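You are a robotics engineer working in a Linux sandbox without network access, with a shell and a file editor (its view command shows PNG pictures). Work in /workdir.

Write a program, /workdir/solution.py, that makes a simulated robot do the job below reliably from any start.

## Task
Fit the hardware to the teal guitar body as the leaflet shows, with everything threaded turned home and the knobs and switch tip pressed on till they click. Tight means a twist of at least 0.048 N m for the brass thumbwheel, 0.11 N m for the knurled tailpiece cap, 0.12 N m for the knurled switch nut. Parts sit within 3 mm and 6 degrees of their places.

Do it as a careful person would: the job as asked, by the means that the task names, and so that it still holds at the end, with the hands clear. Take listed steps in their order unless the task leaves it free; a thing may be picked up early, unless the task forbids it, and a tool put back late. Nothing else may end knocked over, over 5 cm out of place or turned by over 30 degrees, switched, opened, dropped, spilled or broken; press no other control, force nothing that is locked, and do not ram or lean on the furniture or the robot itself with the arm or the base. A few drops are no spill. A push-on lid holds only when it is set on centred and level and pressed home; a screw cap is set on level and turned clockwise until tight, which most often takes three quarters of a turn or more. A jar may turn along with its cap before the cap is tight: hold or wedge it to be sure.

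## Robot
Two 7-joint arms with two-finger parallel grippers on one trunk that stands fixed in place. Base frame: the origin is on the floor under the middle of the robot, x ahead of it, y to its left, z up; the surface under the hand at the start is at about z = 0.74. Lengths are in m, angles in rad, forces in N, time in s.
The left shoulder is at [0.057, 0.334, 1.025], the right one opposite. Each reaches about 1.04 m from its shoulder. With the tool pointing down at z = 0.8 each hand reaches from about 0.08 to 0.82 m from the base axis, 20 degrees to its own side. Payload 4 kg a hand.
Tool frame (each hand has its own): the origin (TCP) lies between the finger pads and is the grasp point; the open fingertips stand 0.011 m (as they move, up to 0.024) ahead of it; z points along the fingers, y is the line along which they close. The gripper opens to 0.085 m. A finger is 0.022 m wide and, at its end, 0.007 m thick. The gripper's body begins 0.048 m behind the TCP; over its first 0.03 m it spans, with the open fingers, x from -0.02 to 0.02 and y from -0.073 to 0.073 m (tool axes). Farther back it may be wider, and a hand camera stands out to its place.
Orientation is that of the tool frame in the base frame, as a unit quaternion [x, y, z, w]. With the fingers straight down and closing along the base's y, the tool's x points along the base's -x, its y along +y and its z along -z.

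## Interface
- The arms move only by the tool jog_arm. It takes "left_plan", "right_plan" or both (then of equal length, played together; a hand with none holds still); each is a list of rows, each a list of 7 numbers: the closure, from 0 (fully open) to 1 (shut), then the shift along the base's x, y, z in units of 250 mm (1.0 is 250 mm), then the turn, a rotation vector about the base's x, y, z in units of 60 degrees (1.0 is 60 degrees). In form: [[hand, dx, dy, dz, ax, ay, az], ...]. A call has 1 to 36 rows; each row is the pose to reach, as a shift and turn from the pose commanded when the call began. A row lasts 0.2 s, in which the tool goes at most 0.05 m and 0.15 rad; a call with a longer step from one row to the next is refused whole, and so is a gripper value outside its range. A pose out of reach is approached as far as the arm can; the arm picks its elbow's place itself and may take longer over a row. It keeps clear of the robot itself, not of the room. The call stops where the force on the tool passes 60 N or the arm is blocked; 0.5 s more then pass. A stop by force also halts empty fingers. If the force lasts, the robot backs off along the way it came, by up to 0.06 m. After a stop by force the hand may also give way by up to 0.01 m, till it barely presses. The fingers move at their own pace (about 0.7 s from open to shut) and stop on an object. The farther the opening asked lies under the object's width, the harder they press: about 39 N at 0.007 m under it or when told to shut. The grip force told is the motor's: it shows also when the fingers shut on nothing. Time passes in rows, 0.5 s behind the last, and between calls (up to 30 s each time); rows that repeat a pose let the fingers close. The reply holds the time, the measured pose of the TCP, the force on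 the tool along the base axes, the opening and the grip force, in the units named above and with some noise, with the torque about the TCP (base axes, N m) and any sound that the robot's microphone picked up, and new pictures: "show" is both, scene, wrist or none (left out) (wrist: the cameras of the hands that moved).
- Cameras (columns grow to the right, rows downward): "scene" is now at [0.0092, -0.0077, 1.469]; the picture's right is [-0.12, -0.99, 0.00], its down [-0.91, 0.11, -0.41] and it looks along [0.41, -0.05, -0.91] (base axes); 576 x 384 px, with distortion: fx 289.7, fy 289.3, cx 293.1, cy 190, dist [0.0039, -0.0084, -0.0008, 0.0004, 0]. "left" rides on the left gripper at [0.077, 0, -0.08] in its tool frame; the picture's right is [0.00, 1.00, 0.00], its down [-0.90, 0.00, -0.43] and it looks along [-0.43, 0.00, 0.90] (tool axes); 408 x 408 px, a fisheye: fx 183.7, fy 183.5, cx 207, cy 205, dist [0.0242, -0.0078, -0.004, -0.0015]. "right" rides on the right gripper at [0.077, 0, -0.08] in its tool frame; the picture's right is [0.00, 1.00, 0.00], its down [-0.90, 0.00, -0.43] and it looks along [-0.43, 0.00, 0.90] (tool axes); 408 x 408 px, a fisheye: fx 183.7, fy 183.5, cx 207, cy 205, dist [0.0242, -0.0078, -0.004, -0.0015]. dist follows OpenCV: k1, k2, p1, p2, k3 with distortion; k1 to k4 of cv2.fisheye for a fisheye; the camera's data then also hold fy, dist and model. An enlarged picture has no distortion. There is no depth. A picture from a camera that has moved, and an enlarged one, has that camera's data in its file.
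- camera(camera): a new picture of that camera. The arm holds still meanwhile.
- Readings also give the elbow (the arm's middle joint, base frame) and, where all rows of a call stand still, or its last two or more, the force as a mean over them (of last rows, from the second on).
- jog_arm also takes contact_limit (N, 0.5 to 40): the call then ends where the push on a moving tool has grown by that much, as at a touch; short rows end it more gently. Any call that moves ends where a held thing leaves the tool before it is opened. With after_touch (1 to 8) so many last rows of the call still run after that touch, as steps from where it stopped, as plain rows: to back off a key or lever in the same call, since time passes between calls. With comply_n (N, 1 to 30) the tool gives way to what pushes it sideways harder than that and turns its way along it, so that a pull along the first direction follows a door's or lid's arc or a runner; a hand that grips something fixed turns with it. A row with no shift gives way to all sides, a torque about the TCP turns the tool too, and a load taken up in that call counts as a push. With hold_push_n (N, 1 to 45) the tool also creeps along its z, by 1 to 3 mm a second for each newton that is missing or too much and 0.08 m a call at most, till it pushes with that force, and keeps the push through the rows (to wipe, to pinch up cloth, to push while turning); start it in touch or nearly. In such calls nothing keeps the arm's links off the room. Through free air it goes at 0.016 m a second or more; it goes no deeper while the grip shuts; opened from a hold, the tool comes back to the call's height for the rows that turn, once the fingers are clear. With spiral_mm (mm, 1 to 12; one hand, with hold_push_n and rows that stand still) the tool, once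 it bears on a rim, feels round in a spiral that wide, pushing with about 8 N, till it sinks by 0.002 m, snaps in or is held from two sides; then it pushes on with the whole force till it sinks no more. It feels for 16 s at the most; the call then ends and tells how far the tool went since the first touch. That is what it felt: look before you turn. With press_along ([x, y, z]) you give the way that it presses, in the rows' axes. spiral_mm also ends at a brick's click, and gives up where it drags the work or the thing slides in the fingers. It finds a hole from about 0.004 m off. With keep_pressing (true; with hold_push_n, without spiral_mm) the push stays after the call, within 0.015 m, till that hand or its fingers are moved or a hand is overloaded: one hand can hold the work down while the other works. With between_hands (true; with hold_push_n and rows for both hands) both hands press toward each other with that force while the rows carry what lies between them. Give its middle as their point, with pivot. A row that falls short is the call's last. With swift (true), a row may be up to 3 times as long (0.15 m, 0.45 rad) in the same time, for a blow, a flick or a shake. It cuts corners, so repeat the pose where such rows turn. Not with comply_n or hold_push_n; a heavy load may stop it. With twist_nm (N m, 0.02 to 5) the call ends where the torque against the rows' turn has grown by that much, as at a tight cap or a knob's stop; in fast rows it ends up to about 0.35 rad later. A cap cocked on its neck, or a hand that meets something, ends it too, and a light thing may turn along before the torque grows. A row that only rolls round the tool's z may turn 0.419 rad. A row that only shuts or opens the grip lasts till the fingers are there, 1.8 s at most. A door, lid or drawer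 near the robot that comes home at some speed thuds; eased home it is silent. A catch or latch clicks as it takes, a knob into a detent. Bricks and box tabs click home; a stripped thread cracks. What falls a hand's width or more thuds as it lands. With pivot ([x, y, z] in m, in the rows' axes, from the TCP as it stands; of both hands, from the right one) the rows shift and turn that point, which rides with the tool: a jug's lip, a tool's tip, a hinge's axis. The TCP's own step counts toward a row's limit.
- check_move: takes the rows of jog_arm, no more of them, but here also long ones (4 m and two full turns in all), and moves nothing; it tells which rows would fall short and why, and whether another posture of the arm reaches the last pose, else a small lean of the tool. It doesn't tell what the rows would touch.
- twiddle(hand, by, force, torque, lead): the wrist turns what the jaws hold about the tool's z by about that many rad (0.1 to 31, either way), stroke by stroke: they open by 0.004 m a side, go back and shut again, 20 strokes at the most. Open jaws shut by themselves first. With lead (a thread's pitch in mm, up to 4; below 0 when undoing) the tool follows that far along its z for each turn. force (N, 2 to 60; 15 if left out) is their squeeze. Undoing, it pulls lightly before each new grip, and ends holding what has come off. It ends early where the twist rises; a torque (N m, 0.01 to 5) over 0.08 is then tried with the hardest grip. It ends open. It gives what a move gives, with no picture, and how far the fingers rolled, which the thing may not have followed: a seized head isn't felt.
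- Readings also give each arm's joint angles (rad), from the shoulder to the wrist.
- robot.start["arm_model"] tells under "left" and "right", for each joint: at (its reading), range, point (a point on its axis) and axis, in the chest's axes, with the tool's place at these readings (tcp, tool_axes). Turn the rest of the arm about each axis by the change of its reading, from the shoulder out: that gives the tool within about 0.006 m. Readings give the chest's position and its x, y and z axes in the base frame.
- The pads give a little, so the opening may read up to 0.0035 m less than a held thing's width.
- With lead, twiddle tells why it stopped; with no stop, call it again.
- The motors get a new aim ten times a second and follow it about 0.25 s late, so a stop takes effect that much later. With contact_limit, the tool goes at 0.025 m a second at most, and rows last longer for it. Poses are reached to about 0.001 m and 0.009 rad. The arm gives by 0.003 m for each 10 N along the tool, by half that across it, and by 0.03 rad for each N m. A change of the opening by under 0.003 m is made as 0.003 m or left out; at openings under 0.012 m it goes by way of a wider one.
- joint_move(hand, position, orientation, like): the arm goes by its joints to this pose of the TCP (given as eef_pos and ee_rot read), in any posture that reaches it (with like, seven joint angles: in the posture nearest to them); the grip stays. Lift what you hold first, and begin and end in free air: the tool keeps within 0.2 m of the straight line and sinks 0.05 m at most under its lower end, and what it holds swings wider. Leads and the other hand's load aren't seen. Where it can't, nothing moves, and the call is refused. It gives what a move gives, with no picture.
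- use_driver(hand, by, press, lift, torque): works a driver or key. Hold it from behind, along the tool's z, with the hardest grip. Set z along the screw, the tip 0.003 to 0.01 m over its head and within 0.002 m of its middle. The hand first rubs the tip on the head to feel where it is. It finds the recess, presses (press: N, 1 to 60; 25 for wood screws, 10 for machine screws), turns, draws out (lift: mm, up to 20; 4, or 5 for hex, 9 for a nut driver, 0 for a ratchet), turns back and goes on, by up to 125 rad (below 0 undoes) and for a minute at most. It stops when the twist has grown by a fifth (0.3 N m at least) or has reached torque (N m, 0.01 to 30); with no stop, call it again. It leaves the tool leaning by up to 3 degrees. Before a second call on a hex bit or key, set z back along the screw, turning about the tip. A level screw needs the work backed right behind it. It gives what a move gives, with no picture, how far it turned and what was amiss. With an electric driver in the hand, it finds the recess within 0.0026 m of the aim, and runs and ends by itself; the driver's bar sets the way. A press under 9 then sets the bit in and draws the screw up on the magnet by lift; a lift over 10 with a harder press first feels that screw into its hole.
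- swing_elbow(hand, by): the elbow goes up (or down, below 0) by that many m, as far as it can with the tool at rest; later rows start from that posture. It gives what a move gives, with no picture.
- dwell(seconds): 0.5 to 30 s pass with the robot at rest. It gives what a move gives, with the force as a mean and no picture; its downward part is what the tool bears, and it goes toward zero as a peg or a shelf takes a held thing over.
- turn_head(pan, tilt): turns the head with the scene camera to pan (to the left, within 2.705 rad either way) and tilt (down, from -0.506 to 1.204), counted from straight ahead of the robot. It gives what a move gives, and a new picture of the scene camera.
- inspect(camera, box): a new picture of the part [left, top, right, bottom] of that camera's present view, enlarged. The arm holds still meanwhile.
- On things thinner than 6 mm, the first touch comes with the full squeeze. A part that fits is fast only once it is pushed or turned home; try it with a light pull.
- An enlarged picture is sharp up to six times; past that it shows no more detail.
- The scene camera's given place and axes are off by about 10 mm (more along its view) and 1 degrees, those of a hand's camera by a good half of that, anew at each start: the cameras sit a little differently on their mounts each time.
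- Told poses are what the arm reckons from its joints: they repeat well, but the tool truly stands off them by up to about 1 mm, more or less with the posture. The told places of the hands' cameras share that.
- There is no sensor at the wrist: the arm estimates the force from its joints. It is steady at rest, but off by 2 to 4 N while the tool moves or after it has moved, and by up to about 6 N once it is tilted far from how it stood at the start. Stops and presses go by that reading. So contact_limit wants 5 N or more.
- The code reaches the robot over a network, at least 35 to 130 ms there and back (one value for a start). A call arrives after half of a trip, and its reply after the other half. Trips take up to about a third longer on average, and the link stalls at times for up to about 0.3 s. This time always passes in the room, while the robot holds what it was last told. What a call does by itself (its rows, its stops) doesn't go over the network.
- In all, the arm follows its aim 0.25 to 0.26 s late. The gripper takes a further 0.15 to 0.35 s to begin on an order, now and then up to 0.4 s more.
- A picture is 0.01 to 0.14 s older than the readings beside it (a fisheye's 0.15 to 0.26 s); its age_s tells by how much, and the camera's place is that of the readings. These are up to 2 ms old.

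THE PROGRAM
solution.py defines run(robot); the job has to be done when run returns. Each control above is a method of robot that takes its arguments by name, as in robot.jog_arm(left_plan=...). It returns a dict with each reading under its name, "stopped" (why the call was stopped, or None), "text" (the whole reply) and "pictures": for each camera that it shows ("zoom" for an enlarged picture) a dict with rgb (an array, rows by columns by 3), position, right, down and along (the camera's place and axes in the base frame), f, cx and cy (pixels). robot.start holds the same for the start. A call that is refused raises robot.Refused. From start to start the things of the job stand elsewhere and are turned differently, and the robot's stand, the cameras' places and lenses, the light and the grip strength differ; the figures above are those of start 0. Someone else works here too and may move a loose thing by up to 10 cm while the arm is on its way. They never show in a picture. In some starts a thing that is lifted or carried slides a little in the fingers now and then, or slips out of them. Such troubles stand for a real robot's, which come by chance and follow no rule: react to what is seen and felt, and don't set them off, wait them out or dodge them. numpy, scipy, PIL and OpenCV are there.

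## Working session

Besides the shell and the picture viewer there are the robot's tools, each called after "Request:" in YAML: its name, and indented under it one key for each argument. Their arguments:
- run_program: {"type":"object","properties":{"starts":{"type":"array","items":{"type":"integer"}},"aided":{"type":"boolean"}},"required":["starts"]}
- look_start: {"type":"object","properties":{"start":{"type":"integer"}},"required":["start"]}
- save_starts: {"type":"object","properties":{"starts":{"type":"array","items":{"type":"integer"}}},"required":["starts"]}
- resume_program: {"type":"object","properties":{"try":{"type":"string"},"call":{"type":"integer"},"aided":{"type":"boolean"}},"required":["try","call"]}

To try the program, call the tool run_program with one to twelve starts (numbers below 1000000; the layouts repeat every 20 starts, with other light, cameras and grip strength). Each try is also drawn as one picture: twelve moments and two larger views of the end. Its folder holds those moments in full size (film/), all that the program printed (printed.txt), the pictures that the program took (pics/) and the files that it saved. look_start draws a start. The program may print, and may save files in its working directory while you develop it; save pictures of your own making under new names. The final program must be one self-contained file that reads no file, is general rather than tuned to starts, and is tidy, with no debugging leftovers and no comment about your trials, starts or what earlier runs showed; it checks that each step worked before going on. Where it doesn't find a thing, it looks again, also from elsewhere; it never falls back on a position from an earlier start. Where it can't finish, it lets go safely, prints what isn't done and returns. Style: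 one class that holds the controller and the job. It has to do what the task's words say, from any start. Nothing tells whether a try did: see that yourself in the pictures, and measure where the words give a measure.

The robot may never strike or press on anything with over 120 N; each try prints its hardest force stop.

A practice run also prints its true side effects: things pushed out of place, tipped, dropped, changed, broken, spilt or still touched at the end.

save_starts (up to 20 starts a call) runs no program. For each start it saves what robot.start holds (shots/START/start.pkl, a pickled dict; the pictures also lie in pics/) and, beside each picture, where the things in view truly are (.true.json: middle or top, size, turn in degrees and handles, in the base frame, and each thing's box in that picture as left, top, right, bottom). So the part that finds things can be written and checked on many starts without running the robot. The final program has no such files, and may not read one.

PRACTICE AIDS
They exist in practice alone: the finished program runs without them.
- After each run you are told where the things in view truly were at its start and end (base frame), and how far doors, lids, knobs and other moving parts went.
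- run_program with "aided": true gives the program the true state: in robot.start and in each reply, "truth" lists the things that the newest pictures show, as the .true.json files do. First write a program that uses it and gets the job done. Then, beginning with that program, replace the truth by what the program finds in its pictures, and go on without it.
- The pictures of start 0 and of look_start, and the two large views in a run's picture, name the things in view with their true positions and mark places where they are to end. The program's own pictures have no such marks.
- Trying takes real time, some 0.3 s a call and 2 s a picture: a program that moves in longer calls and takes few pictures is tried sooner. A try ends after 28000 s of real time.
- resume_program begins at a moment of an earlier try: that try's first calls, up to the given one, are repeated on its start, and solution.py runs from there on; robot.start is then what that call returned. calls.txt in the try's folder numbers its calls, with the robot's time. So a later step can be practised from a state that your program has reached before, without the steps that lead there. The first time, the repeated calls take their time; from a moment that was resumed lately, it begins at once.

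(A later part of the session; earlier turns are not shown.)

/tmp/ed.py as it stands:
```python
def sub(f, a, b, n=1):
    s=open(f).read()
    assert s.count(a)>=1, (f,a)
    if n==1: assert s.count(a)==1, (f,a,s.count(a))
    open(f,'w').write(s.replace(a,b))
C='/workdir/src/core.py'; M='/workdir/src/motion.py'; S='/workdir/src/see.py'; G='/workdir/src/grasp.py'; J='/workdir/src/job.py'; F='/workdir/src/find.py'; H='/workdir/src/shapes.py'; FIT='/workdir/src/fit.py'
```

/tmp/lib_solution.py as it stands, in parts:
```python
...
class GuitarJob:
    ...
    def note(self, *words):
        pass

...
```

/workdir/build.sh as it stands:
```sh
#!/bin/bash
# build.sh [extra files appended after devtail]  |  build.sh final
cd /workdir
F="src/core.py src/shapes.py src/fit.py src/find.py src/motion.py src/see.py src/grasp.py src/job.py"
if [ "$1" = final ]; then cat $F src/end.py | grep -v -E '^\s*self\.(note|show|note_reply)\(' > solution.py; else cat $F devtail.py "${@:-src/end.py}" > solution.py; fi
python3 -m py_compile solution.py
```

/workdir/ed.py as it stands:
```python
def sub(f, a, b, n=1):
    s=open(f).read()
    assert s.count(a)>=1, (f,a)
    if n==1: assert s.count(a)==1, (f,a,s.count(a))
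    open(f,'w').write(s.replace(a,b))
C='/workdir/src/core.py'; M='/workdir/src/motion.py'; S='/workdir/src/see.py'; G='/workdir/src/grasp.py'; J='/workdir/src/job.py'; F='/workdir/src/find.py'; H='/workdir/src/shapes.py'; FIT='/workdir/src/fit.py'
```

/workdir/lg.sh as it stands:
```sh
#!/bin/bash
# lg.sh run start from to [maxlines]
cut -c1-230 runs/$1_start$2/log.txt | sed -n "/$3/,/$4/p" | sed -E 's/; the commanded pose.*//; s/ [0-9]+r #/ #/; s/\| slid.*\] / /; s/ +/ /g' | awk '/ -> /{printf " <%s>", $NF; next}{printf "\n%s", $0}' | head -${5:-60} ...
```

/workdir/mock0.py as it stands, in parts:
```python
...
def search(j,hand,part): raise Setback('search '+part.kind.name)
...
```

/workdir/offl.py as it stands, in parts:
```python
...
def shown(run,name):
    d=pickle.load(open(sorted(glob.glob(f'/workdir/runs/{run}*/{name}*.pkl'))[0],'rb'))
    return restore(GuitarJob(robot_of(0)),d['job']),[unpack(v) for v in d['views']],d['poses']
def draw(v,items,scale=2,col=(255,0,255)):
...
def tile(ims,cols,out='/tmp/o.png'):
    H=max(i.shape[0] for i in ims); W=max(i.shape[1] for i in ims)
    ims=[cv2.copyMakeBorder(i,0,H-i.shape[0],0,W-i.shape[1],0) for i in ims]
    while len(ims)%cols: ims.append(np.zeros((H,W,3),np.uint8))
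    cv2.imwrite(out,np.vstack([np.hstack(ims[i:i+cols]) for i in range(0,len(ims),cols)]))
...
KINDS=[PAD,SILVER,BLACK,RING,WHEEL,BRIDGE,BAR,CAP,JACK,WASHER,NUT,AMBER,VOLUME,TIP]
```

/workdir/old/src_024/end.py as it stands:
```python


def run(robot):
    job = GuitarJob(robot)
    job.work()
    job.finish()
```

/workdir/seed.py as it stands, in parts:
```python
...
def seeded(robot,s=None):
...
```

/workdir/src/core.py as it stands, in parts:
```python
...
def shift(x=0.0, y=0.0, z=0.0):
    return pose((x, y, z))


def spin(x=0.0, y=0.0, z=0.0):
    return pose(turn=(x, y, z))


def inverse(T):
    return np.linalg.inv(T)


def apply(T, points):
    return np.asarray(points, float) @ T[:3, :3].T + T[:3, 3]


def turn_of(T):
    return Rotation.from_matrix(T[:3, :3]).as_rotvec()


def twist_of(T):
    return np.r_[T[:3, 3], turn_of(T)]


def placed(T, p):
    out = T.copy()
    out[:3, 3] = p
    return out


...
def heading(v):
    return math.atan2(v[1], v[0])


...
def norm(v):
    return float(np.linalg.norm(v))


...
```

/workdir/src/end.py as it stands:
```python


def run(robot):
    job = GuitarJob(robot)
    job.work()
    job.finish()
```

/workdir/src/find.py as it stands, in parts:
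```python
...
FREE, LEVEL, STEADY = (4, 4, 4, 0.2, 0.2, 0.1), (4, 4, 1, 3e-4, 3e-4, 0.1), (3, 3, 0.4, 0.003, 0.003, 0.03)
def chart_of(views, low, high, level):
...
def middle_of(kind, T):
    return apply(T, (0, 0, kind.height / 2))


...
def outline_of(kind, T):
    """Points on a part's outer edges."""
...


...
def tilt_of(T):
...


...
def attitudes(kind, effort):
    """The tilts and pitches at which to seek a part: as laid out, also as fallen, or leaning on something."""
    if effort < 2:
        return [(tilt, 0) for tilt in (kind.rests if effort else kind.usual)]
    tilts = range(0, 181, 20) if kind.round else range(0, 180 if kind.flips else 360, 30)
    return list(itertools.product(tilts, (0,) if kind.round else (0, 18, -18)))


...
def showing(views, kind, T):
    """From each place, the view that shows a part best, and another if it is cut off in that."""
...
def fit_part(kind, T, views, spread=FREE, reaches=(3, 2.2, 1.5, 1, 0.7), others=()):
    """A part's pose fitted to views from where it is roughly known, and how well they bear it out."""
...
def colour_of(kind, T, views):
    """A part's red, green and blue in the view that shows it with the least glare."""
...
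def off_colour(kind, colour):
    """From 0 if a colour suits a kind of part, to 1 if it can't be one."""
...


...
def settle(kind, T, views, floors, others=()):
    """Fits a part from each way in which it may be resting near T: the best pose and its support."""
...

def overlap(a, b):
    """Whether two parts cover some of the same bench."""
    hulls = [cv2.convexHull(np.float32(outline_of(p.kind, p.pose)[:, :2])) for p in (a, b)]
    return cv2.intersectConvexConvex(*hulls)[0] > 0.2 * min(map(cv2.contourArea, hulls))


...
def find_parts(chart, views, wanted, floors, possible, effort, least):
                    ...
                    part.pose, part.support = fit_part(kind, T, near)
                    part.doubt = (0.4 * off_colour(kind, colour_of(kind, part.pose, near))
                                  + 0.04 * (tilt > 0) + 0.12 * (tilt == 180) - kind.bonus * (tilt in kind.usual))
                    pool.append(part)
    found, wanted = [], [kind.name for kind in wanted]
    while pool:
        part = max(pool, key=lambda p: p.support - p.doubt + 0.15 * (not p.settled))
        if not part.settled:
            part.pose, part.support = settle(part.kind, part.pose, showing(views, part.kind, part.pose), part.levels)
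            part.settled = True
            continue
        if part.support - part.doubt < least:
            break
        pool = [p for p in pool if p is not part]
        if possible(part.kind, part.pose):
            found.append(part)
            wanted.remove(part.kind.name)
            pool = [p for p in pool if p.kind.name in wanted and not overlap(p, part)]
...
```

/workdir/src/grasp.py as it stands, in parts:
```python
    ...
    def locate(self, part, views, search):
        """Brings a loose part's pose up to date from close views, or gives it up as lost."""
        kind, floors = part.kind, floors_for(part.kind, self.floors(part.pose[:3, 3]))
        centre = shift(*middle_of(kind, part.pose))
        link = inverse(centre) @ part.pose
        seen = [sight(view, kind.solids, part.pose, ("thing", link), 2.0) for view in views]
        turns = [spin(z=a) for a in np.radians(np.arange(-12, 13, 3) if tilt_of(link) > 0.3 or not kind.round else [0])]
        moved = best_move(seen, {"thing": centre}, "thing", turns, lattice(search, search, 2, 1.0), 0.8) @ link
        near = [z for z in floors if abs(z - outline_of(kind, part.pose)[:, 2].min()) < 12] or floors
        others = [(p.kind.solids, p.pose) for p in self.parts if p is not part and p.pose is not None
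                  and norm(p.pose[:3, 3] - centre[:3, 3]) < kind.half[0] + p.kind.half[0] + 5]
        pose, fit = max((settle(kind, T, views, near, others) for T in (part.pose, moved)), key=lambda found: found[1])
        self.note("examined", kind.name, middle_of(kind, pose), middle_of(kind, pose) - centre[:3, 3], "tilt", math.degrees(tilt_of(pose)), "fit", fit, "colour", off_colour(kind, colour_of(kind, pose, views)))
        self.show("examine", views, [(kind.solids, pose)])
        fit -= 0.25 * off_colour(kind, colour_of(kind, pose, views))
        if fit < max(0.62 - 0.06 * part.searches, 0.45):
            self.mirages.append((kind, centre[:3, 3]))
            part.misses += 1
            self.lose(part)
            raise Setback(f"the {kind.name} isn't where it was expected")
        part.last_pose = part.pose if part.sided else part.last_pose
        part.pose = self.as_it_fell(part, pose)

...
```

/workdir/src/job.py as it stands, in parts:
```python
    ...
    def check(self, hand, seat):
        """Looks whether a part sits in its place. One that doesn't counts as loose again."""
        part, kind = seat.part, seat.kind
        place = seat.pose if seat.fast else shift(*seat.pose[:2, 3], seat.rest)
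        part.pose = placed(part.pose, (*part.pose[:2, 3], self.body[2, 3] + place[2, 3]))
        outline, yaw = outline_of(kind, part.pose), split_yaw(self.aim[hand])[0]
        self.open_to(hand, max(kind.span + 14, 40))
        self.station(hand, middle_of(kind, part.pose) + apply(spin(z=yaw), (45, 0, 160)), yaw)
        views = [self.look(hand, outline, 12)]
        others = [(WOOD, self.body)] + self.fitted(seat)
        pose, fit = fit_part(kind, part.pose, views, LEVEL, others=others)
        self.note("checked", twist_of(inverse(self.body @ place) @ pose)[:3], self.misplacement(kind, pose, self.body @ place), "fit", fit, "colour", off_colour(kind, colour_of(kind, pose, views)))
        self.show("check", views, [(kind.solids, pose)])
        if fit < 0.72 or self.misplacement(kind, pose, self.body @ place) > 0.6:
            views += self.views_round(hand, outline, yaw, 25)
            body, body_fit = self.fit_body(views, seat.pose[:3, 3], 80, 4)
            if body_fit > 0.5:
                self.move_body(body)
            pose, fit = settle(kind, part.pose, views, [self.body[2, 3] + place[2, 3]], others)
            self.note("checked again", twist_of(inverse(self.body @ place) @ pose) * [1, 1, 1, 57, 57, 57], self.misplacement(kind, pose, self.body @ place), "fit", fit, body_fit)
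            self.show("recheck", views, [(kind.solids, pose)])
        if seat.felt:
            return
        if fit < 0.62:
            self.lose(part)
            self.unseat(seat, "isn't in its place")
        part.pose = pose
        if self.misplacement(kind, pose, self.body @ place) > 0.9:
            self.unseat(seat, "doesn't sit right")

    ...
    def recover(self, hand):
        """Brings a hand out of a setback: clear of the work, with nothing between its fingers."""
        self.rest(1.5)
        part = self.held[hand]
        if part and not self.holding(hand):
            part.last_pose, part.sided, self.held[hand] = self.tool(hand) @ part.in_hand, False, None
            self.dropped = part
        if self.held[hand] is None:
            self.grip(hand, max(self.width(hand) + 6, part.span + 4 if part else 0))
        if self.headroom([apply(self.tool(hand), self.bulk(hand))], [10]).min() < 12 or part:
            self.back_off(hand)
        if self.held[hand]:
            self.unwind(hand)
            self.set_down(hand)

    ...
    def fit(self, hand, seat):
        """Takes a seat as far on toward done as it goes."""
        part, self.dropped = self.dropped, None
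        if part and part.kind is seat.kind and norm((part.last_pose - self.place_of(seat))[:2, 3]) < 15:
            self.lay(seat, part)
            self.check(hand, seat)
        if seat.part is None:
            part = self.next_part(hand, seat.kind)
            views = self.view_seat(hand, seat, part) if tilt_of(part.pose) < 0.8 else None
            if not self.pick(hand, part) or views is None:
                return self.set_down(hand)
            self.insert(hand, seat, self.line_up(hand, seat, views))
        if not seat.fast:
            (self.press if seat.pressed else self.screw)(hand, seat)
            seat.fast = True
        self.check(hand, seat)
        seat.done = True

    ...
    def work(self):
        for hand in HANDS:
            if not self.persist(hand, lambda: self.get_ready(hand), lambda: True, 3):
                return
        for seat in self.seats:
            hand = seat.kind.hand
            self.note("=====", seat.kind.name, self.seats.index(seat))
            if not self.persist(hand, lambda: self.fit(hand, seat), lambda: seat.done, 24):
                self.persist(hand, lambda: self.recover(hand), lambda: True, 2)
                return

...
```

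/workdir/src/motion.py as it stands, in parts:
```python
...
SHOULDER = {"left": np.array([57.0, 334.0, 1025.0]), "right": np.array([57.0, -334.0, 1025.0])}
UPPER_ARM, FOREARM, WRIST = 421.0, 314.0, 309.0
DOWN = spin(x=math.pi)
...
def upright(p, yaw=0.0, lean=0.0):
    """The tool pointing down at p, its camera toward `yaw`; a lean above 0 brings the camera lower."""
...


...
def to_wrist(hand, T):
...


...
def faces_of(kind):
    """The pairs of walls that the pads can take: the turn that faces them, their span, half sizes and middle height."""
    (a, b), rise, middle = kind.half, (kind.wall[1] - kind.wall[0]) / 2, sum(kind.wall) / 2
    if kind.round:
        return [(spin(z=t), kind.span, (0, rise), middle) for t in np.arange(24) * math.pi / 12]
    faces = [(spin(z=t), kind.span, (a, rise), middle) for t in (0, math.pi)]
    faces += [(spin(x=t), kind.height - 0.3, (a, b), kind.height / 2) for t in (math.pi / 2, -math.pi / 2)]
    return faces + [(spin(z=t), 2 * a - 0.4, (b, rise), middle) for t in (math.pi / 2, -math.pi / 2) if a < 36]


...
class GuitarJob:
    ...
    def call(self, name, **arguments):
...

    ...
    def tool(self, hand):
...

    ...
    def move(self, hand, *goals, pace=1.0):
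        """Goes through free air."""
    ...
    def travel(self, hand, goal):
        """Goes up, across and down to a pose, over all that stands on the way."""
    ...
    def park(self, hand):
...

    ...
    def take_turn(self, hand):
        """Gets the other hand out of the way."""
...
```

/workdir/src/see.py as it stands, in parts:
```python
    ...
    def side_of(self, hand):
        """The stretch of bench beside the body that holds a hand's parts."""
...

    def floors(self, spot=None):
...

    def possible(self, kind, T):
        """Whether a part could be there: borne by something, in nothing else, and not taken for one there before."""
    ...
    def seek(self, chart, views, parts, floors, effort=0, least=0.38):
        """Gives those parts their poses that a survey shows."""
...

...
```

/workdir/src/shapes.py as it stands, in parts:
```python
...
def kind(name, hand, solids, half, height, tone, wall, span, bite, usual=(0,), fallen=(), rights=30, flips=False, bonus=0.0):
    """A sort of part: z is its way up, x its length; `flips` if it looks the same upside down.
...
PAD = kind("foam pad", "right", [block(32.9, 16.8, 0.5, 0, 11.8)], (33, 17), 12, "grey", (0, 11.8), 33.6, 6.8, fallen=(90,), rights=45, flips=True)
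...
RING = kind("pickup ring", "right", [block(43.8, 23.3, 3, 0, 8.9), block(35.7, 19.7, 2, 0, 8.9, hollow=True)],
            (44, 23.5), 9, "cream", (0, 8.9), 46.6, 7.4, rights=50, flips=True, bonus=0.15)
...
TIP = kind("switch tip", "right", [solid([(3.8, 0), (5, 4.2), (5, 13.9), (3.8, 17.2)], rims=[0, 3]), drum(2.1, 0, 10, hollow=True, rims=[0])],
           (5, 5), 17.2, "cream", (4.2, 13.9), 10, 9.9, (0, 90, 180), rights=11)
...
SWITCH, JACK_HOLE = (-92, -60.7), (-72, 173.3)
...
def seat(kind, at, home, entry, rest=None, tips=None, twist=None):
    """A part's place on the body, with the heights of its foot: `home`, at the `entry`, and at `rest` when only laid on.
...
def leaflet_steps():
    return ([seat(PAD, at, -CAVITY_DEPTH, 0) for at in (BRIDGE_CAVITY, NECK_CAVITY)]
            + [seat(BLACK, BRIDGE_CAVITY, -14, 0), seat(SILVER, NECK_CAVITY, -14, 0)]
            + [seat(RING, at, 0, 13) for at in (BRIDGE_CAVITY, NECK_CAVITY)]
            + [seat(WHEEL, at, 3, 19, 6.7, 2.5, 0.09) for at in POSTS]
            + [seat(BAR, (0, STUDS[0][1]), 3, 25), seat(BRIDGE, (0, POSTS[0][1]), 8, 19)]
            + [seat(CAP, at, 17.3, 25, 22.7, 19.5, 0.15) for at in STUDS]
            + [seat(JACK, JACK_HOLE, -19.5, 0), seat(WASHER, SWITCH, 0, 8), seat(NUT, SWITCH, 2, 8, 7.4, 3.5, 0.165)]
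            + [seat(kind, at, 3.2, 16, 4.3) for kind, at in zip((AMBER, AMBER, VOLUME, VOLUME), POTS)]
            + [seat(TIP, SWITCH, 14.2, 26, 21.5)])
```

```bash
cd /workdir && rm -rf old/src_025 && cp -r src old/src_025 && cat > /tmp/p1.py <<'EOF'
exec(open('/workdir/ed.py').read())
sub(J,'''        pose, fit = fit_part(kind, part.pose, views, LEVEL, others=others)
        self.note("checked",''','''        pose, fit = fit_part(kind, part.pose, views, LEVEL, others=others)
        fit -= 0.6 * off_colour(kind, colour_of(kind, pose, views))
        self.note("checked",''')
sub(J,'''[self.body[2, 3] + place[2, 3]], others)
''','''[self.body[2, 3] + place[2, 3]], others)
            fit -= 0.6 * off_colour(kind, colour_of(kind, pose, views))
''')
sub(J,'''        if fit < 0.62:
''','''        if fit < (0.42 if kind is PAD else 0.55):
''')
sub(G,'''            self.mirages.append((kind, centre[:3, 3]))
            part.misses += 1
''','''            self.mirages.append((kind, centre[:3, 3]))
            self.dropped = part
            part.misses += 1
''')
sub(S,'''        part.misses += 1
        part.searches += 1
''','''        self.dropped = part
        part.misses += 1
        part.searches += 1
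''')
sub(J,'''        if part and part.kind is seat.kind and norm(''','''        if part and part.kind is seat.kind and part.last_pose is not None and norm(''')
sub(H,"seat(TIP, SWITCH, 14.2, 26, 21.5)","seat(TIP, SWITCH, 14.2, 25, 21.5)")
sub(J,"lambda: seat.done, 24)","lambda: seat.done, 40)")
EOF
python3 /tmp/p1.py
grep -h -E "checked" runs/025_start*/log.txt | sed -E 's/.*(checked( again)?).*fit ([0-9.-]+) (colour )?([0-9.]+).*/\1 \3 \5/' | awk '$1=="checked" && $2!="again" && $3>0.0' | sort -k3 -n | tail -30; ./lg.sh 025 35 "\->.*034" "zzz" 40
```

```text
checked 0.91 0.02
checked 0.97 0.02
checked 0.83 0.04
checked 0.91 0.05
checked 0.82 0.08
checked 0.91 0.08
checked 0.83 0.11
checked 0.90 0.25
checked 0.87 0.26
checked 0.91 0.32
checked 0.94 0.32
checked 0.94 0.33
checked 0.92 0.35
checked 0.92 0.41
 <034_examine>
[329s #252] hover [-0.02 -0.05 0.78] fit 0.94 yaw, tip 1.57 [-0. 0. -0.] cost 0.31 (56.6, 46.6) True depth 7.40 <035_hover>
[332s #254] gripped 47.20 43.00 short 0.30 [ 0.11 -0.01 -0.4 -0.02 0.18 0.08]
[335s #256] jog_arm ['stopped in row 9 (right hand): the held thing left the tool
[335s #256] SETBACK the pickup ring slipped out of the fingers 
[349s #268] found pickup ring [ 503.19 -130.49 773.39] tilt 23.23 fit 0.50 effort 2 <036_search>
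[367s #274] target [ 0.16 -0.07 -0.48] -0.03 fit 0.91 <037_target>
[367s #274] pickup [ 0.73 0.2 0.96 0. 0. -3.14] 0.72
[374s #280] examined pickup ring [ 503.18 -130.28 774.2 ] [-0.01 0.21 0.81] tilt 24.71 fit 0.46 colour 0.00 <038_examine>
[374s #280] SETBACK the pickup ring isn't where it was expected  <039_search> <040_search> <041_search> <042_search> <043_search>
[488s #381] SETBACK the pickup ring wasn't found 
[504s #392] found pickup ring [ 509.37 -129.39 755.82] tilt 9.28 fit 0.42 effort 1 <044_search>
[512s #398] target [-0.06 0.2 -0.09] 0.02 fit 0.93 <045_target>
[512s #398] pickup [ 0.78 0.22 0.8 -0. 0. -3.14] 0.70
[518s #404] examined pickup ring [ 510.05 -125.35 758.2 ] [0.68 4.04 2.37] tilt 9.62 fit 0.36 colour 0.00 <046_examine>
[518s #404] SETBACK the pickup ring isn't where it was expected 
[532s #415] found pickup ring [ 504.28 -129.95 771.94] tilt 19.88 fit 0.47 effort 2 <047_search>
[555s #421] target [-0.26 -0.11 -0.04] 0.04 fit 0.96 <048_target>
[555s #421] pickup [ 0.84 0.25 0.79 -0. 0. -3.14] 0.73
[562s #427] examined pickup ring [ 503.17 -130.77 773.1 ] [-1.11 -0.81 1.16] tilt 19.95 fit 0.43 colour 0.00 <049_examine>
[562s #427] SETBACK the pickup ring isn't where it was expected 
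[576s #438] found pickup ring [ 509.33 -129.44 755.95] tilt 8.58 fit 0.42 effort 1 <050_search>
[584s #444] target [ 0.3 0.11 -0.38] -0.05 fit 0.90 <051_target>
[584s #444] pickup [ 0.79 0.23 1.19 -0. -0. -3.14] 0.73
[591s #450] examined pickup ring [ 509.85 -125.4 758.36] [0.52 4.03 2.41] tilt 9.58 fit 0.36 colour 0.00 <052_examine>
[591s #450] SETBACK the pickup ring isn't where it was expected  <053_search>
[632s #479] found pickup ring [638.81 27.23 765.1 ] tilt 60.54 fit 0.67 effort 2 <054_search>
[668s #485] examined pickup ring [636.53 18.99 743.07] [ -2.28 -8.24 -22.03] tilt 0.00 fit 0.09 colour 0.05 <055_examine>
[668s #485] SETBACK the pickup ring isn't where it was expected  <056_search> <057_search> <058_search> <059_search> <060_search>
[777s #586] SETBACK the pickup ring wasn't found 
[793s #597] found pickup ring [672. -17.56 822.23] tilt 18.84 fit 0.36 effort 2 <061_search>
[820s #603] target [-0.17 1.18 -0.08] 0.05 fit 0.64 <062_target>
[820s #603] pickup [ 0.79 -0.88 1.01 -0. -0. -3.14] 0.76
[827s #609] examined pickup ring [671.83 -17.63 752.65] [ -0.16 -0.07 -69.58] tilt 0.00 fit 0.29 colour 0.00 <063_examine>
[827s #609] SETBACK the pickup ring isn't where it was expected 
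[841s #620] found pickup ring [673. 55.82 746.17] tilt 6.36 fit 0.41 effort 1 <064_search>
[851s #626] target [-0.02 -0.84 0.26] -0.06 fit 0.79 <065_target>
[851s #626] pickup [ 0.68 -0.21 0.57 -0. -0. -3.14] 0.75
[858s #632] examined pickup ring [671.04 57.53 745.53] [-1.96 1.71 -0.63] tilt 5.99 fit 0.35 colour 0.12 <066_examine>
[858s #632] SETBACK the pickup ring isn't where it was expected 
```

```bash
cd /workdir && for f in runs/025_start*/log.txt; do awk '/=====/{k=$0; sub(/.*===== /,"",k)} /checked \[/{n=NF; if ($n>0.1) print FILENAME, k, $(n-2), $n}' $f; done; cat > /tmp/t1.py <<'EOF'
exec(open('/workdir/offl.py').read())
j,views,poses=shown('025_start35','038')
T=poses[0]
print(twist_of(T), len(views))
tile([draw(v,[(RING.solids,T)],1.5) for v in views],2)
EOF
python3 /tmp/t1.py
```

```text
runs/025_start33/log.txt black knob 17 0.94 0.33
runs/025_start33/log.txt black knob 18 0.92 0.41
runs/025_start35/log.txt black pickup 2 0.83 0.11
runs/025_start36/log.txt black knob 17 0.91 0.32
runs/025_start36/log.txt black knob 18 0.90 0.25
runs/025_start40/log.txt black knob 17 0.87 0.26
runs/025_start43/log.txt black knob 17 0.94 0.32
runs/025_start43/log.txt black knob 18 0.92 0.35
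[ 504.88 -129.49  770.11   -0.     -0.45    0.86] 2
```

View /tmp/o.png

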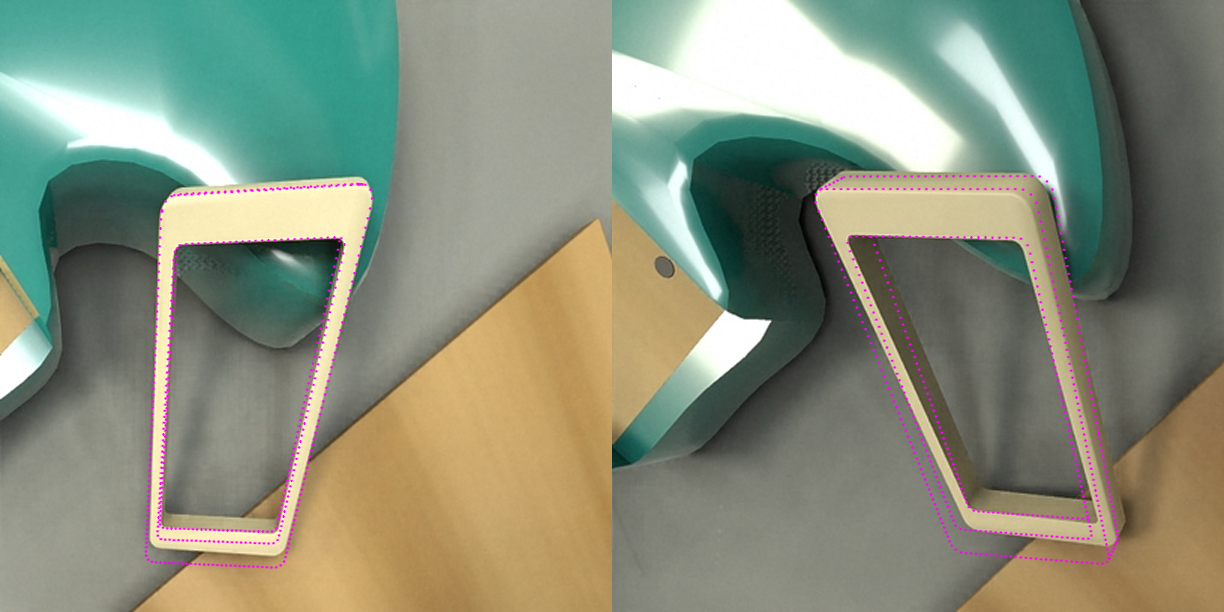

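```bash
cd /workdir && cat > /tmp/p2.py <<'EOF'
exec(open('/workdir/ed.py').read())
s=open(J).read()
s=s.replace("fit -= 0.6 * off_colour(kind, colour_of(kind, pose, views))","fit -= 0.6 * off_colour(kind, colour_of(kind, pose, views)) * (kind is PAD)")
open(J,'w').write(s)
sub(F,'''def overlap(a, b):''','''def rock(kind, T, fit, views, others=()):
    """Improves on a middling fit by tipping the part about its ends and sides, as if it leant on something."""
    while 0.3 < fit < 0.75:
        middle, way = middle_of(kind, T), heading(T[:3, 2 if kind.round else 0])
        frames = [shift(*middle) @ spin(z=way + a) for a in np.arange(4) * math.pi / 2]
        hinges = [frame @ shift(apply(inverse(frame), outline_of(kind, T))[:, 0].max()) for frame in frames]
        tries = [hinge @ spin(y=a) @ inverse(hinge) @ T for hinge in hinges for a in (-0.35, -0.15, 0.15, 0.35)]
        tries += [shift(z=z) @ T for z in (-9, -4, 4, 9)]
        best = max((fit_part(kind, start, views, reaches=(4.5, 3, 2, 1.3, 0.7), others=others) for start in tries), key=lambda found: found[1])
        if best[1] < fit + 0.06:
            break
        T, fit = best
    return T, fit


def overlap(a, b):''')
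EOF
python3 /tmp/p2.py
cat > /tmp/t2.py <<'EOF'
exec(open('/workdir/offl.py').read())
import re,os
byname={k.name:k for k in KINDS}
for log in sorted(glob.glob('/workdir/runs/02[2-5]_start*/log.txt')):
    L=open(log).read().split('\n'); run=log.split('/')[-2]
    for i,l in enumerate(L):
        m=re.search(r'examined (.*?) \[.* fit ([0-9.]+)',l)
        if m and float(m[2])<0.75:
            name=L[i+1].split()[-1]
            try: j,views,poses=shown(run,name)
            except Exception as e: continue
            k=byname[m[1]]; t=time.time()
            T,f=rock(k,poses[0],float(m[2]),views)
            print(run,name,m[1],m[2],'->',round(f,2),middle_of(k,T).round(),(middle_of(k,T)-middle_of(k,poses[0])).round(1),round(math.degrees(tilt_of(poses[0]))),round(math.degrees(tilt_of(T))),round(time.time()-t,1),'|',L[i+2][-45:] if 'SETBACK' in L[i+2] else '',flush=True)
EOF
python3 /tmp/t2.py 2>&1 | cut -c1-170 | awk '$0 !~ /\[ *-?0\. +-?0\. +-?0\.\]/ {print} $0 ~ /\[ *-?0\. +-?0\. +-?0\.\]/ {n++} END{print n, "unchanged"}'
```

```text
022_start1 017_examine switch washer 0.33 -> 0.5 [ 559. -183.  753.] [-0.8 -0.  -0.9] 64 79 1.0 | he switch washer isn't where it was expected 
022_start1 025_examine switch washer 0.46 -> 0.6 [ 621. -157.  753.] [ 0.1 -1.7  2.1] 82 81 1.0 | he switch washer isn't where it was expected 
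022_start1 032_examine switch washer 0.32 -> 0.6 [ 586. -249.  751.] [  0.1  -2.2 -13.5] 68 80 1.1 | he switch washer isn't where it was expected 
022_start1 034_examine switch washer 0.44 -> 0.61 [ 600. -176.  761.] [-0.7  2.1  7.1] 78 81 1.1 | he switch washer isn't where it was expected 
022_start1 041_examine switch washer 0.35 -> 0.53 [ 559. -246.  769.] [-2.  -1.   6.3] 73 88 1.2 | he switch washer isn't where it was expected 
022_start1 043_examine switch washer 0.38 -> 0.46 [ 561. -167.  754.] [ 0.3  0.4 -0.1] 75 74 1.1 | he switch washer isn't where it was expected 
022_start1 048_examine switch washer 0.51 -> 0.6 [ 621. -158.  753.] [-0.5 -1.2  3.3] 83 83 1.1 | he switch washer isn't where it was expected 
022_start15 030_examine switch tip 0.38 -> 0.48 [ 395. -167.  747.] [-0.5  0.1  0.8] 100 91 0.8 | K the switch tip isn't where it was expected 
022_start15 037_examine switch tip 0.37 -> 0.48 [ 342. -190.  748.] [-0.9  1.1  0.8] 0 10 1.1 | K the switch tip isn't where it was expected 
022_start15 046_examine switch tip 0.53 -> 0.59 [ 381. -221.  748.] [ 0.3 -0.2 -0.5] 0 15 1.1 | 
022_start15 052_examine switch tip 0.55 -> 0.62 [ 381. -220.  748.] [-0.7 -0.5 -2. ] 0 21 0.8 | 
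022_start5 022_examine switch washer 0.50 -> 0.57 [ 721. -306.  743.] [ 0.3 -1.2 -9.1] 81 97 1.5 | he switch washer isn't where it was expected 
022_start5 035_examine switch washer 0.51 -> 0.58 [ 720. -396.  752.] [ 0.   0.2 -0.8] 83 83 1.7 | he switch washer isn't where it was expected 
022_start5 047_examine switch washer 0.44 -> 0.58 [ 800. -151.  756.] [-0.6 -0.1  0.9] 85 80 1.2 | he switch washer isn't where it was expected 
022_start5 049_examine switch washer 0.58 -> 0.65 [788. -77. 767.] [-0.4 -0.6  3.9] 83 84 1.1 | 618] SETBACK the switch washer can't be slid 
022_start6 046_examine switch nut 0.48 -> 0.57 [ 330. -347.  757.] [ 1.1  0.5 -1.3] 90 89 0.9 | K the switch nut isn't where it was expected 
022_start7 001_examine jack plate 0.31 -> 0.38 [757. 251. 750.] [-0.8 -0.7 -2.2] 71 76 2.1 | K the jack plate isn't where it was expected 
025_start34 069_examine tailpiece cap 0.71 -> 0.91 [367. 276. 754.] [ 1.1  0.1 -1.1] 14 3 0.5 | 
025_start35 038_examine pickup ring 0.46 -> 0.86 [ 505. -129.  772.] [ 1.9  1.  -2.6] 25 32 1.3 |  the pickup ring isn't where it was expected 
025_start35 078_examine pickup ring 0.39 -> 0.46 [674. -24. 759.] [-0.2  0.3  7.9] 0 2 1.7 |  the pickup ring isn't where it was expected 
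025_start39 024_examine foam pad 0.48 -> 0.59 [452.  67. 780.] [-1.2 -0.5 -8.5] 0 8 0.7 | ACK the foam pad isn't where it was expected 
025_start39 028_examine foam pad 0.60 -> 0.68 [454. -21. 780.] [ -0.3   0.  -10.8] 3 5 0.7 | ACK the foam pad isn't where it was expected 
025_start39 032_examine foam pad 0.65 -> 0.72 [455.  64. 780.] [ -0.7  -0.  -11.1] 1 5 0.7 | 
025_start39 057_examine foam pad 0.70 -> 0.78 [451. -21. 763.] [0.1 0.4 1.1] 3 1 0.5 | 04r #636] SETBACK the foam pad can't be slid 
025_start39 073_examine foam pad 0.72 -> 0.83 [451. -21. 762.] [-0.1 -0.9 -1.2] 8 3 0.5 | 44r #748] SETBACK the foam pad can't be slid 
025_start39 079_examine foam pad 0.70 -> 0.8 [451. -21. 762.] [0.1 0.2 1.1] 2 1 0.5 | 39r #790] SETBACK the foam pad can't be slid 
025_start43 154_examine switch tip 0.43 -> 0.77 [ 522. -210.  752.] [-0.7  2.6 -2. ] 0 89 1.4 | K the switch tip isn't where it was expected 
80 unchanged
```

```bash
cd /workdir && cat > /tmp/p3.py <<'EOF'
exec(open('/workdir/ed.py').read())
s=open(F).read()
a=s.index('def rock('); b=s.index('def overlap(')
s=s[:a]+'''def rock(kind, T, fit, views, others=()):
    """Tips a part that fits poorly about its ends and sides, as if it leant on something, in search of a clear fit."""
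    best = T, fit
    while 0.35 < best[1] < 0.75:
        start, way = best[0], heading(best[0][:3, 2 if kind.round else 0])
        frames = [shift(*middle_of(kind, start)) @ spin(z=way + a) for a in np.arange(4) * math.pi / 2]
        hinges = [frame @ shift(apply(inverse(frame), outline_of(kind, start))[:, 0].max()) for frame in frames]
        moves = [hinge @ spin(y=a) @ inverse(hinge) for hinge in hinges for a in (-0.35, -0.15, 0.15, 0.35)]
        moves += [shift(z=z) for z in (-9, -4, 4, 9)]
        found = max((fit_part(kind, M @ start, views, FREE, (4.5, 3, 2, 1.3, 0.7), others) for M in moves), key=lambda f: f[1])
        if found[1] < best[1] + 0.06:
            break
        best = found
    return best if best[1] >= 0.75 else (T, fit)


'''+s[b:]
open(F,'w').write(s)
sub(F,'''            part.pose, part.support = settle(part.kind, part.pose, showing(views, part.kind, part.pose), part.levels)
''','''            near = showing(views, part.kind, part.pose)
            part.pose, part.support = settle(part.kind, part.pose, near, part.levels)
            if effort == 2 and possible(part.kind, part.pose):
                part.pose, part.support = rock(part.kind, part.pose, part.support, near)
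''')
sub(F,"(0,) if kind.round else (0, 18, -18)","(0,) if kind.round else (0, 16, -16, 33, -33)")
sub(G,'''key=lambda found: found[1])
        self.note("examined"''','''key=lambda found: found[1])
        pose, fit = rock(kind, pose, fit, views, others)
        self.note("examined"''')
EOF
python3 /tmp/p3.py
cat > /tmp/t3.py <<'EOF'
exec(open('/workdir/offl.py').read())
for name,r in (('036',85),('039',85),('040',170),('041',0)):
    j,views,poses=shown('025_start35',name)
    part=[p for p in j.parts if p.kind is RING and p.last_pose is not None and not any(s.part is p for s in j.seats)][0]
    part.pose=None
    spot=middle_of(RING,part.last_pose)[:2]
    low,high=(spot-r,spot+r) if r else j.side_of('right')
    chart=chart_of(views,low-15,high+15,j.table+14)
    for effort in (1,2):
        t=time.time()
        j.seek(chart,views,[part],j.floors((low+high)/2),effort,0.63); print(name,effort,time.time()-t); part.pose=None
EOF
python3 /tmp/t3.py
```

```text
036 1 0.7578182220458984
[0s 20r #0] found pickup ring [ 505.12 -129.32  771.7 ] tilt 32.19 fit 0.83 effort 2
036 2 19.036933422088623
039 1 1.3117098808288574
[0s 42r #0] found pickup ring [ 505.12 -129.45  771.45] tilt 32.24 fit 0.90 effort 2
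039 2 20.331448793411255
040 1 2.8819496631622314
[0s 91r #0] found pickup ring [ 504.87 -129.31  771.38] tilt 32.12 fit 0.88 effort 2
040 2 45.644638776779175
041 1 3.1230156421661377
[0s 135r #0] found pickup ring [ 504.86 -129.43  771.75] tilt 32.63 fit 0.81 effort 2
041 2 38.603172302246094
```

```bash
cd /workdir && cat > /tmp/p4.py <<'EOF'
exec(open('/workdir/ed.py').read())
sub(M,'''    if kind.round:
        return [(spin(z=t), kind.span, (0, rise), middle) for t in np.arange(24) * math.pi / 12]
    faces = [(spin(z=t), kind.span, (a, rise), middle) for t in (0, math.pi)]
    faces += [(spin(x=t), kind.height - 0.3, (a, b), kind.height / 2) for t in (math.pi / 2, -math.pi / 2)]
    return faces + [''','''    ends = [(spin(x=t), kind.height - 0.3, (a, b), kind.height / 2) for t in (math.pi / 2, -math.pi / 2) if rise > 2]
    if kind.round:
        return [(spin(z=t), kind.span, (0, rise), middle) for t in np.arange(24) * math.pi / 12] + ends
    faces = [(spin(z=t), kind.span, (a, rise), middle) for t in (0, math.pi)] + ends
    return faces + [''')
sub(M,'''    if kind.round:
        turn = np.cross(axes[:, 2]''','''    if kind.round and abs(axes[1, 2]) < 0.8:
        turn = np.cross(axes[:, 2]''')
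EOF
python3 /tmp/p4.py
grep -h -E "setting down|touched down|unwound" runs/025_start*/log.txt | cut -c1-200 | sed -E 's/^\[[^]]*\] //; s/ +/ /g' | awk '/setting down/{p=($0 ~ /lean [3-7][0-9]\./)} p' | head -60; cat exp11.py | head -70; cat /tmp/seed.py | cut -c1-200 | tail -20
```

```text
setting down tailpiece cap lean 68.18 tilt 21.82 fall 0.00 yaw, tip -1.31 [ 0. -1.19 -0. ] [596.5 497.05 769.95] cost 1.33
touched down 1.67 [-0.775, 1.388, -0.016, 0.942, -0.939, 1.639, 2.45] 16.10 [-1.1, -4.0, 3.4]
unwound [-0.794, 1.346, -0.016, 0.932, -0.927, 1.679, 2.41] [0.384, 0.216, 0.424, 1.651, -0.089, 1.293, 0.412]
setting down tailpiece lean 48.03 tilt 41.97 fall 0.40 yaw, tip -2.36 [ 0.84 -0. 0. ] [565.41 283.41 777.18] cost 9.17
touched down 0.53 [-0.916, 1.136, -0.866, 2.121, 0.281, -0.178, 2.628] 14.40 [-2.3, -1.9, 5.5]
unwound [-0.977, 1.096, -0.895, 2.15, 0.293, -0.136, 2.618] [-0.443, 0.358, -0.913, 1.595, 0.29, 1.33, 0.023]
unwound [3.051, -1.103, 1.616, 1.845, 1.007, 1.578, -0.606] [2.726, -0.286, 2.384, 1.634, 0.201, 1.304, 0.15]
setting down tailpiece cap lean 68.18 tilt 21.97 fall 0.00 yaw, tip -1.83 [ 0. -1.19 -0. ] [566.25 322.47 769.45] cost 2.05
touched down 1.79 [-0.545, 1.41, -0.276, 0.937, -0.585, 1.658, 2.431] 15.90 [0.9, 0.0, 6.6]
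unwound [-0.562, 1.372, -0.283, 0.916, -0.581, 1.709, 2.4] [-0.321, 0.323, -0.75, 1.588, 0.223, 1.319, 0.089]
setting down switch tip lean 68.18 tilt 9.96 fall 3.62 yaw, tip 2.09 [-0. -1.19 0. ] [ 521.16 -318.43 769.01] cost 3.54
touched down -0.73 [-0.73, 1.742, -1.368, 0.871, 0.478, 1.794, 1.957] 9.20 [-2.6, -0.8, 3.3]
unwound [-0.728, 1.695, -1.379, 0.836, 0.447, 1.847, 1.941] [-0.319, 0.284, -0.637, 1.609, 0.176, 1.307, 0.129]
setting down switch tip lean 68.18 tilt 10.07 fall 1.50 yaw, tip 2.09 [-0. -1.19 0. ] [ 521.05 -217.38 769.61] cost 2.63
touched down 12.23 [-0.616, 1.576, -1.093, 1.047, 0.188, 1.518, 2.016] 9.20 [2.1, 1.0, -1.1]
unwound [-0.625, 1.539, -1.108, 1.023, 0.166, 1.574, 1.997] [-0.038, 0.295, -0.466, 1.569, 0.134, 1.311, 0.175]
setting down switch tip lean 68.18 tilt 9.60 fall 3.98 yaw, tip 2.09 [ 0. -1.19 0. ] [ 521.75 -218.57 769.61] cost 2.62
touched down 9.10 [-0.613, 1.58, -1.07, 1.038, 0.164, 1.524, 2.035] 9.20 [0.7, 0.5, -2.0]
unwound [-0.62, 1.571, -1.086, 1.016, 0.141, 1.58, 2.011] [-0.031, 0.293, -0.457, 1.567, 0.133, 1.314, 0.176]
setting down switch tip lean 68.18 tilt 10.04 fall 3.23 yaw, tip 2.09 [ 0. -1.19 0. ] [ 521.61 -218.34 769.61] cost 2.62
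setting down switch tip lean 68.18 tilt 10.04 fall 3.23 yaw, tip 2.09 [ 0. -1.19 0. ] [ 521.61 -218.34 769.61] cost 2.62
setting down switch tip lean 68.18 tilt 10.04 fall 3.23 yaw, tip 2.09 [ 0. -1.19 0. ] [ 521.61 -218.34 769.61] cost 2.62
setting down switch tip lean 68.18 tilt 10.04 fall 3.23 yaw, tip 2.09 [ 0. -1.19 0. ] [ 521.61 -218.34 769.61] cost 2.62
setting down switch tip lean 68.18 tilt 10.04 fall 3.23 yaw, tip 2.09 [ 0. -1.19 0. ] [ 521.61 -218.34 769.61] cost 2.62
setting down switch tip lean 68.18 tilt 10.04 fall 3.23 yaw, tip 2.09 [ 0. -1.19 0. ] [ 521.61 -218.34 769.61] cost 2.62
touched down 13.41 [-0.618, 1.576, -1.103, 1.042, 0.201, 1.524, 2.016] 9.20 [0.9, 0.2, -1.1]
unwound [-0.627, 1.538, -1.119, 1.021, 0.176, 1.578, 1.997] [-0.002, 0.29, -0.419, 1.566, 0.122, 1.316, 0.188]
setting down switch tip lean 68.18 tilt 9.54 fall 3.57 yaw, tip 2.09 [-0. -1.19 0. ] [ 521.86 -218.78 769.61] cost 2.61
unwound [-0.625, 1.576, -1.114, 1.051, 0.187, 1.529, 1.998] [-0.024, 0.291, -0.445, 1.569, 0.127, 1.312, 0.183]
setting down switch tip lean 68.18 tilt 9.54 fall 3.57 yaw, tip 2.09 [-0. -1.19 0. ] [ 521.86 -218.78 769.61] cost 2.61
touched down 6.85 [-0.611, 1.58, -1.056, 1.044, 0.152, 1.517, 2.044] 9.20 [-0.4, 1.2, 0.0]
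unwound [-0.609, 1.562, -1.07, 1.014, 0.129, 1.58, 2.018] [-0.016, 0.291, -0.436, 1.567, 0.129, 1.312, 0.182]
# (seat, [where to drop it instead of inserting])
PLANS={0:[(13,[('board',-100,60),('body',90,-30),('table',20,-230)])],
       1:[(13,[('table',-60,-200),('body',-70,-20),('board',20,80)])],
       3:[(0,[]),(1,[]),(2,[]),(3,[]),(4,[]),(5,[]),(13,[('body',66,-50),('body',0,-57),('body',0,-135)])],
       5:[(13,[('table',60,-185),('body',0,190),('body',100,100)])],
       6:[(13,[]),(14,[('flip',),('body',0,-135)]),(19,[('body',10,-125),('table',0,-175)])],
       2:[(19,[]),(8,[]),(10,[]),(11,[])],
       7:[(12,[]),(8,[]),(10,[]),(11,[])],
       4:[(6,[('flip',)]),(10,[]),(11,[])],
       9:[(10,[]),(11,[]),(7,[('flip',)])],
       16:[(10,[]),(11,[]),(12,[('table',100,190)])],
       15:[(17,[]),(18,[]),(19,[('table',-80,-170),('body',60,60)])],
       12:[(13,[('table',-120,-240),('body',-110,-100),('board',-130,-30)])]}
DROPS=[]
_insert=GuitarJob.insert
def insert(j,hand,seat,entry):
    if not DROPS: return _insert(j,hand,seat,entry)
    d=DROPS.pop(0); p=j.held[hand]; j.note('INJECT',d)
    if d[0]=='flip':
        p.in_hand,p.sided=righted(p.kind,p.in_hand),True
        def tumble():
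            if p.pose is None and j.held[hand] is None: j.search(hand,p)
            if j.held[hand] is None: j.pick(hand,p)
            j.set_down(hand); j.take_turn(hand); j.locate(p,j.views_round(hand,outline_of(p.kind,p.pose),0,14),9)
        j.note('FLIPPED',j.persist(hand,tumble,lambda:p.pose is not None and tilt_of(p.pose)<0.1,6)); p.sided=False
        raise Setback('injected flip')
    spot={'board':apply(j.boards[hand],(*d[1:],8)),'body':apply(j.body,(*d[1:],0)),'table':j.body[:3,3]+(*d[1:],-44)}[d[0]]
    goal=within_reach(hand,j.raised(hand,shift(*(spot-middle_of(p.kind,j.aim[hand]@p.in_hand)))@j.aim[hand],6,2),10)
    j.carry(hand,goal); j.open_to(hand,p.span+8)
    j.robot.jog_arm(**{hand+'_plan':[[j.closure[hand],0,0,0,0,0,0]]})
    raise Setback('injected drop')
GuitarJob.insert=insert
def run(robot):
    j=seeded(robot); j.park('right'); j.park('left')
    for item,drops in PLANS[j.s]:
        seat=j.seats[item]; h=seat.kind.hand; DROPS[:]=drops
        j.note('=====',seat.kind.name,item,drops)
        ok=j.persist(h,lambda:j.fit(h,seat),lambda:seat.done,6+4*len(drops))
        print(seat.kind.name,ok)
        if not ok: j.persist(h,lambda:j.recover(h),lambda:True,1)
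    for hand in sorted(j.working): j.park(hand)
SEED={0: {'key': [0.4634, 0.2841, 1.0719, 0.5143, -0.1753, 0.999], 'correction': {'left': [[0.9999947552178851, -0.0019185981713742725, -0.002609313660633231, 4.398589523014456], [0.001902937419384659
def seeded(robot,s=None):
    j=GuitarJob(robot); key=np.r_[robot.start['left_eef_pos'],robot.start['right_eef_pos']]
    if s is None: s=min(SEED,key=lambda s:norm(key-SEED[s]['key']))
    d=SEED[s]; j.s=s; j.correction={h:np.array(v) for h,v in d['correction'].items()}; j.body=np.array(d['body']); j.table=d['table']
    j.boards={h:placed(np.array(b),(b[0][3],b[1][3],j.table)) for h,b in d['boards'].items()}
    def clean(T):
        T=np.array(T); u,_,vt=np.linalg.svd(T[:3,:3]); T[:3,:3]=u@vt; return T
    for n,T in d['parts']: next(p for p in j.parts if p.kind.name==n and p.pose is None).pose=clean(T)
    j.fixtures=[prism(j.body[:3,3]+np.array([(x,y,z+24-44) for x in (190+z*0.577,380) for y in (-220,220)]),5.0) for z in range(0,265,24)]
    return j
```

```bash
cd /workdir && cat > exp12.py <<'EOF'
def sag(j,hand):
    reach=to_wrist(hand,j.tool(hand)); stretch=norm(reach)
    along=(stretch**2+UPPER_ARM**2-FOREARM**2)/(2*stretch)
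    top=SHOULDER[hand][2]+(along*reach[2]+math.sqrt(max(UPPER_ARM**2-along**2,0))*norm(reach[:2]))/stretch
    return top-1000*j.state[hand+'_elbow'][2]
def tell(j,h,w):
    print(w,'t',round(j.state['time']),'elbow',(1000*np.array(j.state[h+'_elbow'])).round(),'sag',round(sag(j,h)),'q',j.state[h+'_joint angles'],'miss',(j.tool(h)[:3,3]-j.aim[h][:3,3]).round(1),round(norm(turn_of(j.tool(h)@inverse(j.aim[h]))),3))
def run(robot):
    j=seeded(robot); j.park('right'); j.park('left')
    for h,p,yaw,tip in (('right',(521,-218,830),2.09,(0,-1.19,0)),('right',(521,-318,830),2.09,(0,-1.19,0)),('left',(596,497,830),-1.31,(0,-1.19,0)),('left',(565,283,830),-2.36,(0.84,0,0))):
      for mode in (0,1):
        j.take_turn(h)
        try:
            j.travel(h,upright((p[0],p[1],p[2]+60),yaw)); tell(j,h,'upright')
            for share in (0.33,0.66,1):
                j.move(h,placed(spin(z=yaw)@pose(turn=np.array(tip)*share)@DOWN,(p[0],p[1],p[2]+60))); tell(j,h,f' lean {share}')
                if mode and sag(j,h)>50:
                    r=j.call('swing_elbow',hand=h,by=(sag(j,h)-15)/1000); j.state=r; tell(j,h,'   swung'); 
                    if share==1: print(r['text'].split('head pan')[-1][-300:], r['stopped'])
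            if mode: j.move(h,placed(j.aim[h],p)); tell(j,h,' lowered'); j.move(h,shift(z=60)@j.aim[h])
            j.move(h,upright((p[0],p[1],p[2]+60),yaw)); tell(j,h,' back')
        except Setback as e: print('SETBACK',e)
        j.cramped.add(h)
EOF
./build.sh /tmp/seed.py exp12.py
```

```text
(no output)
```

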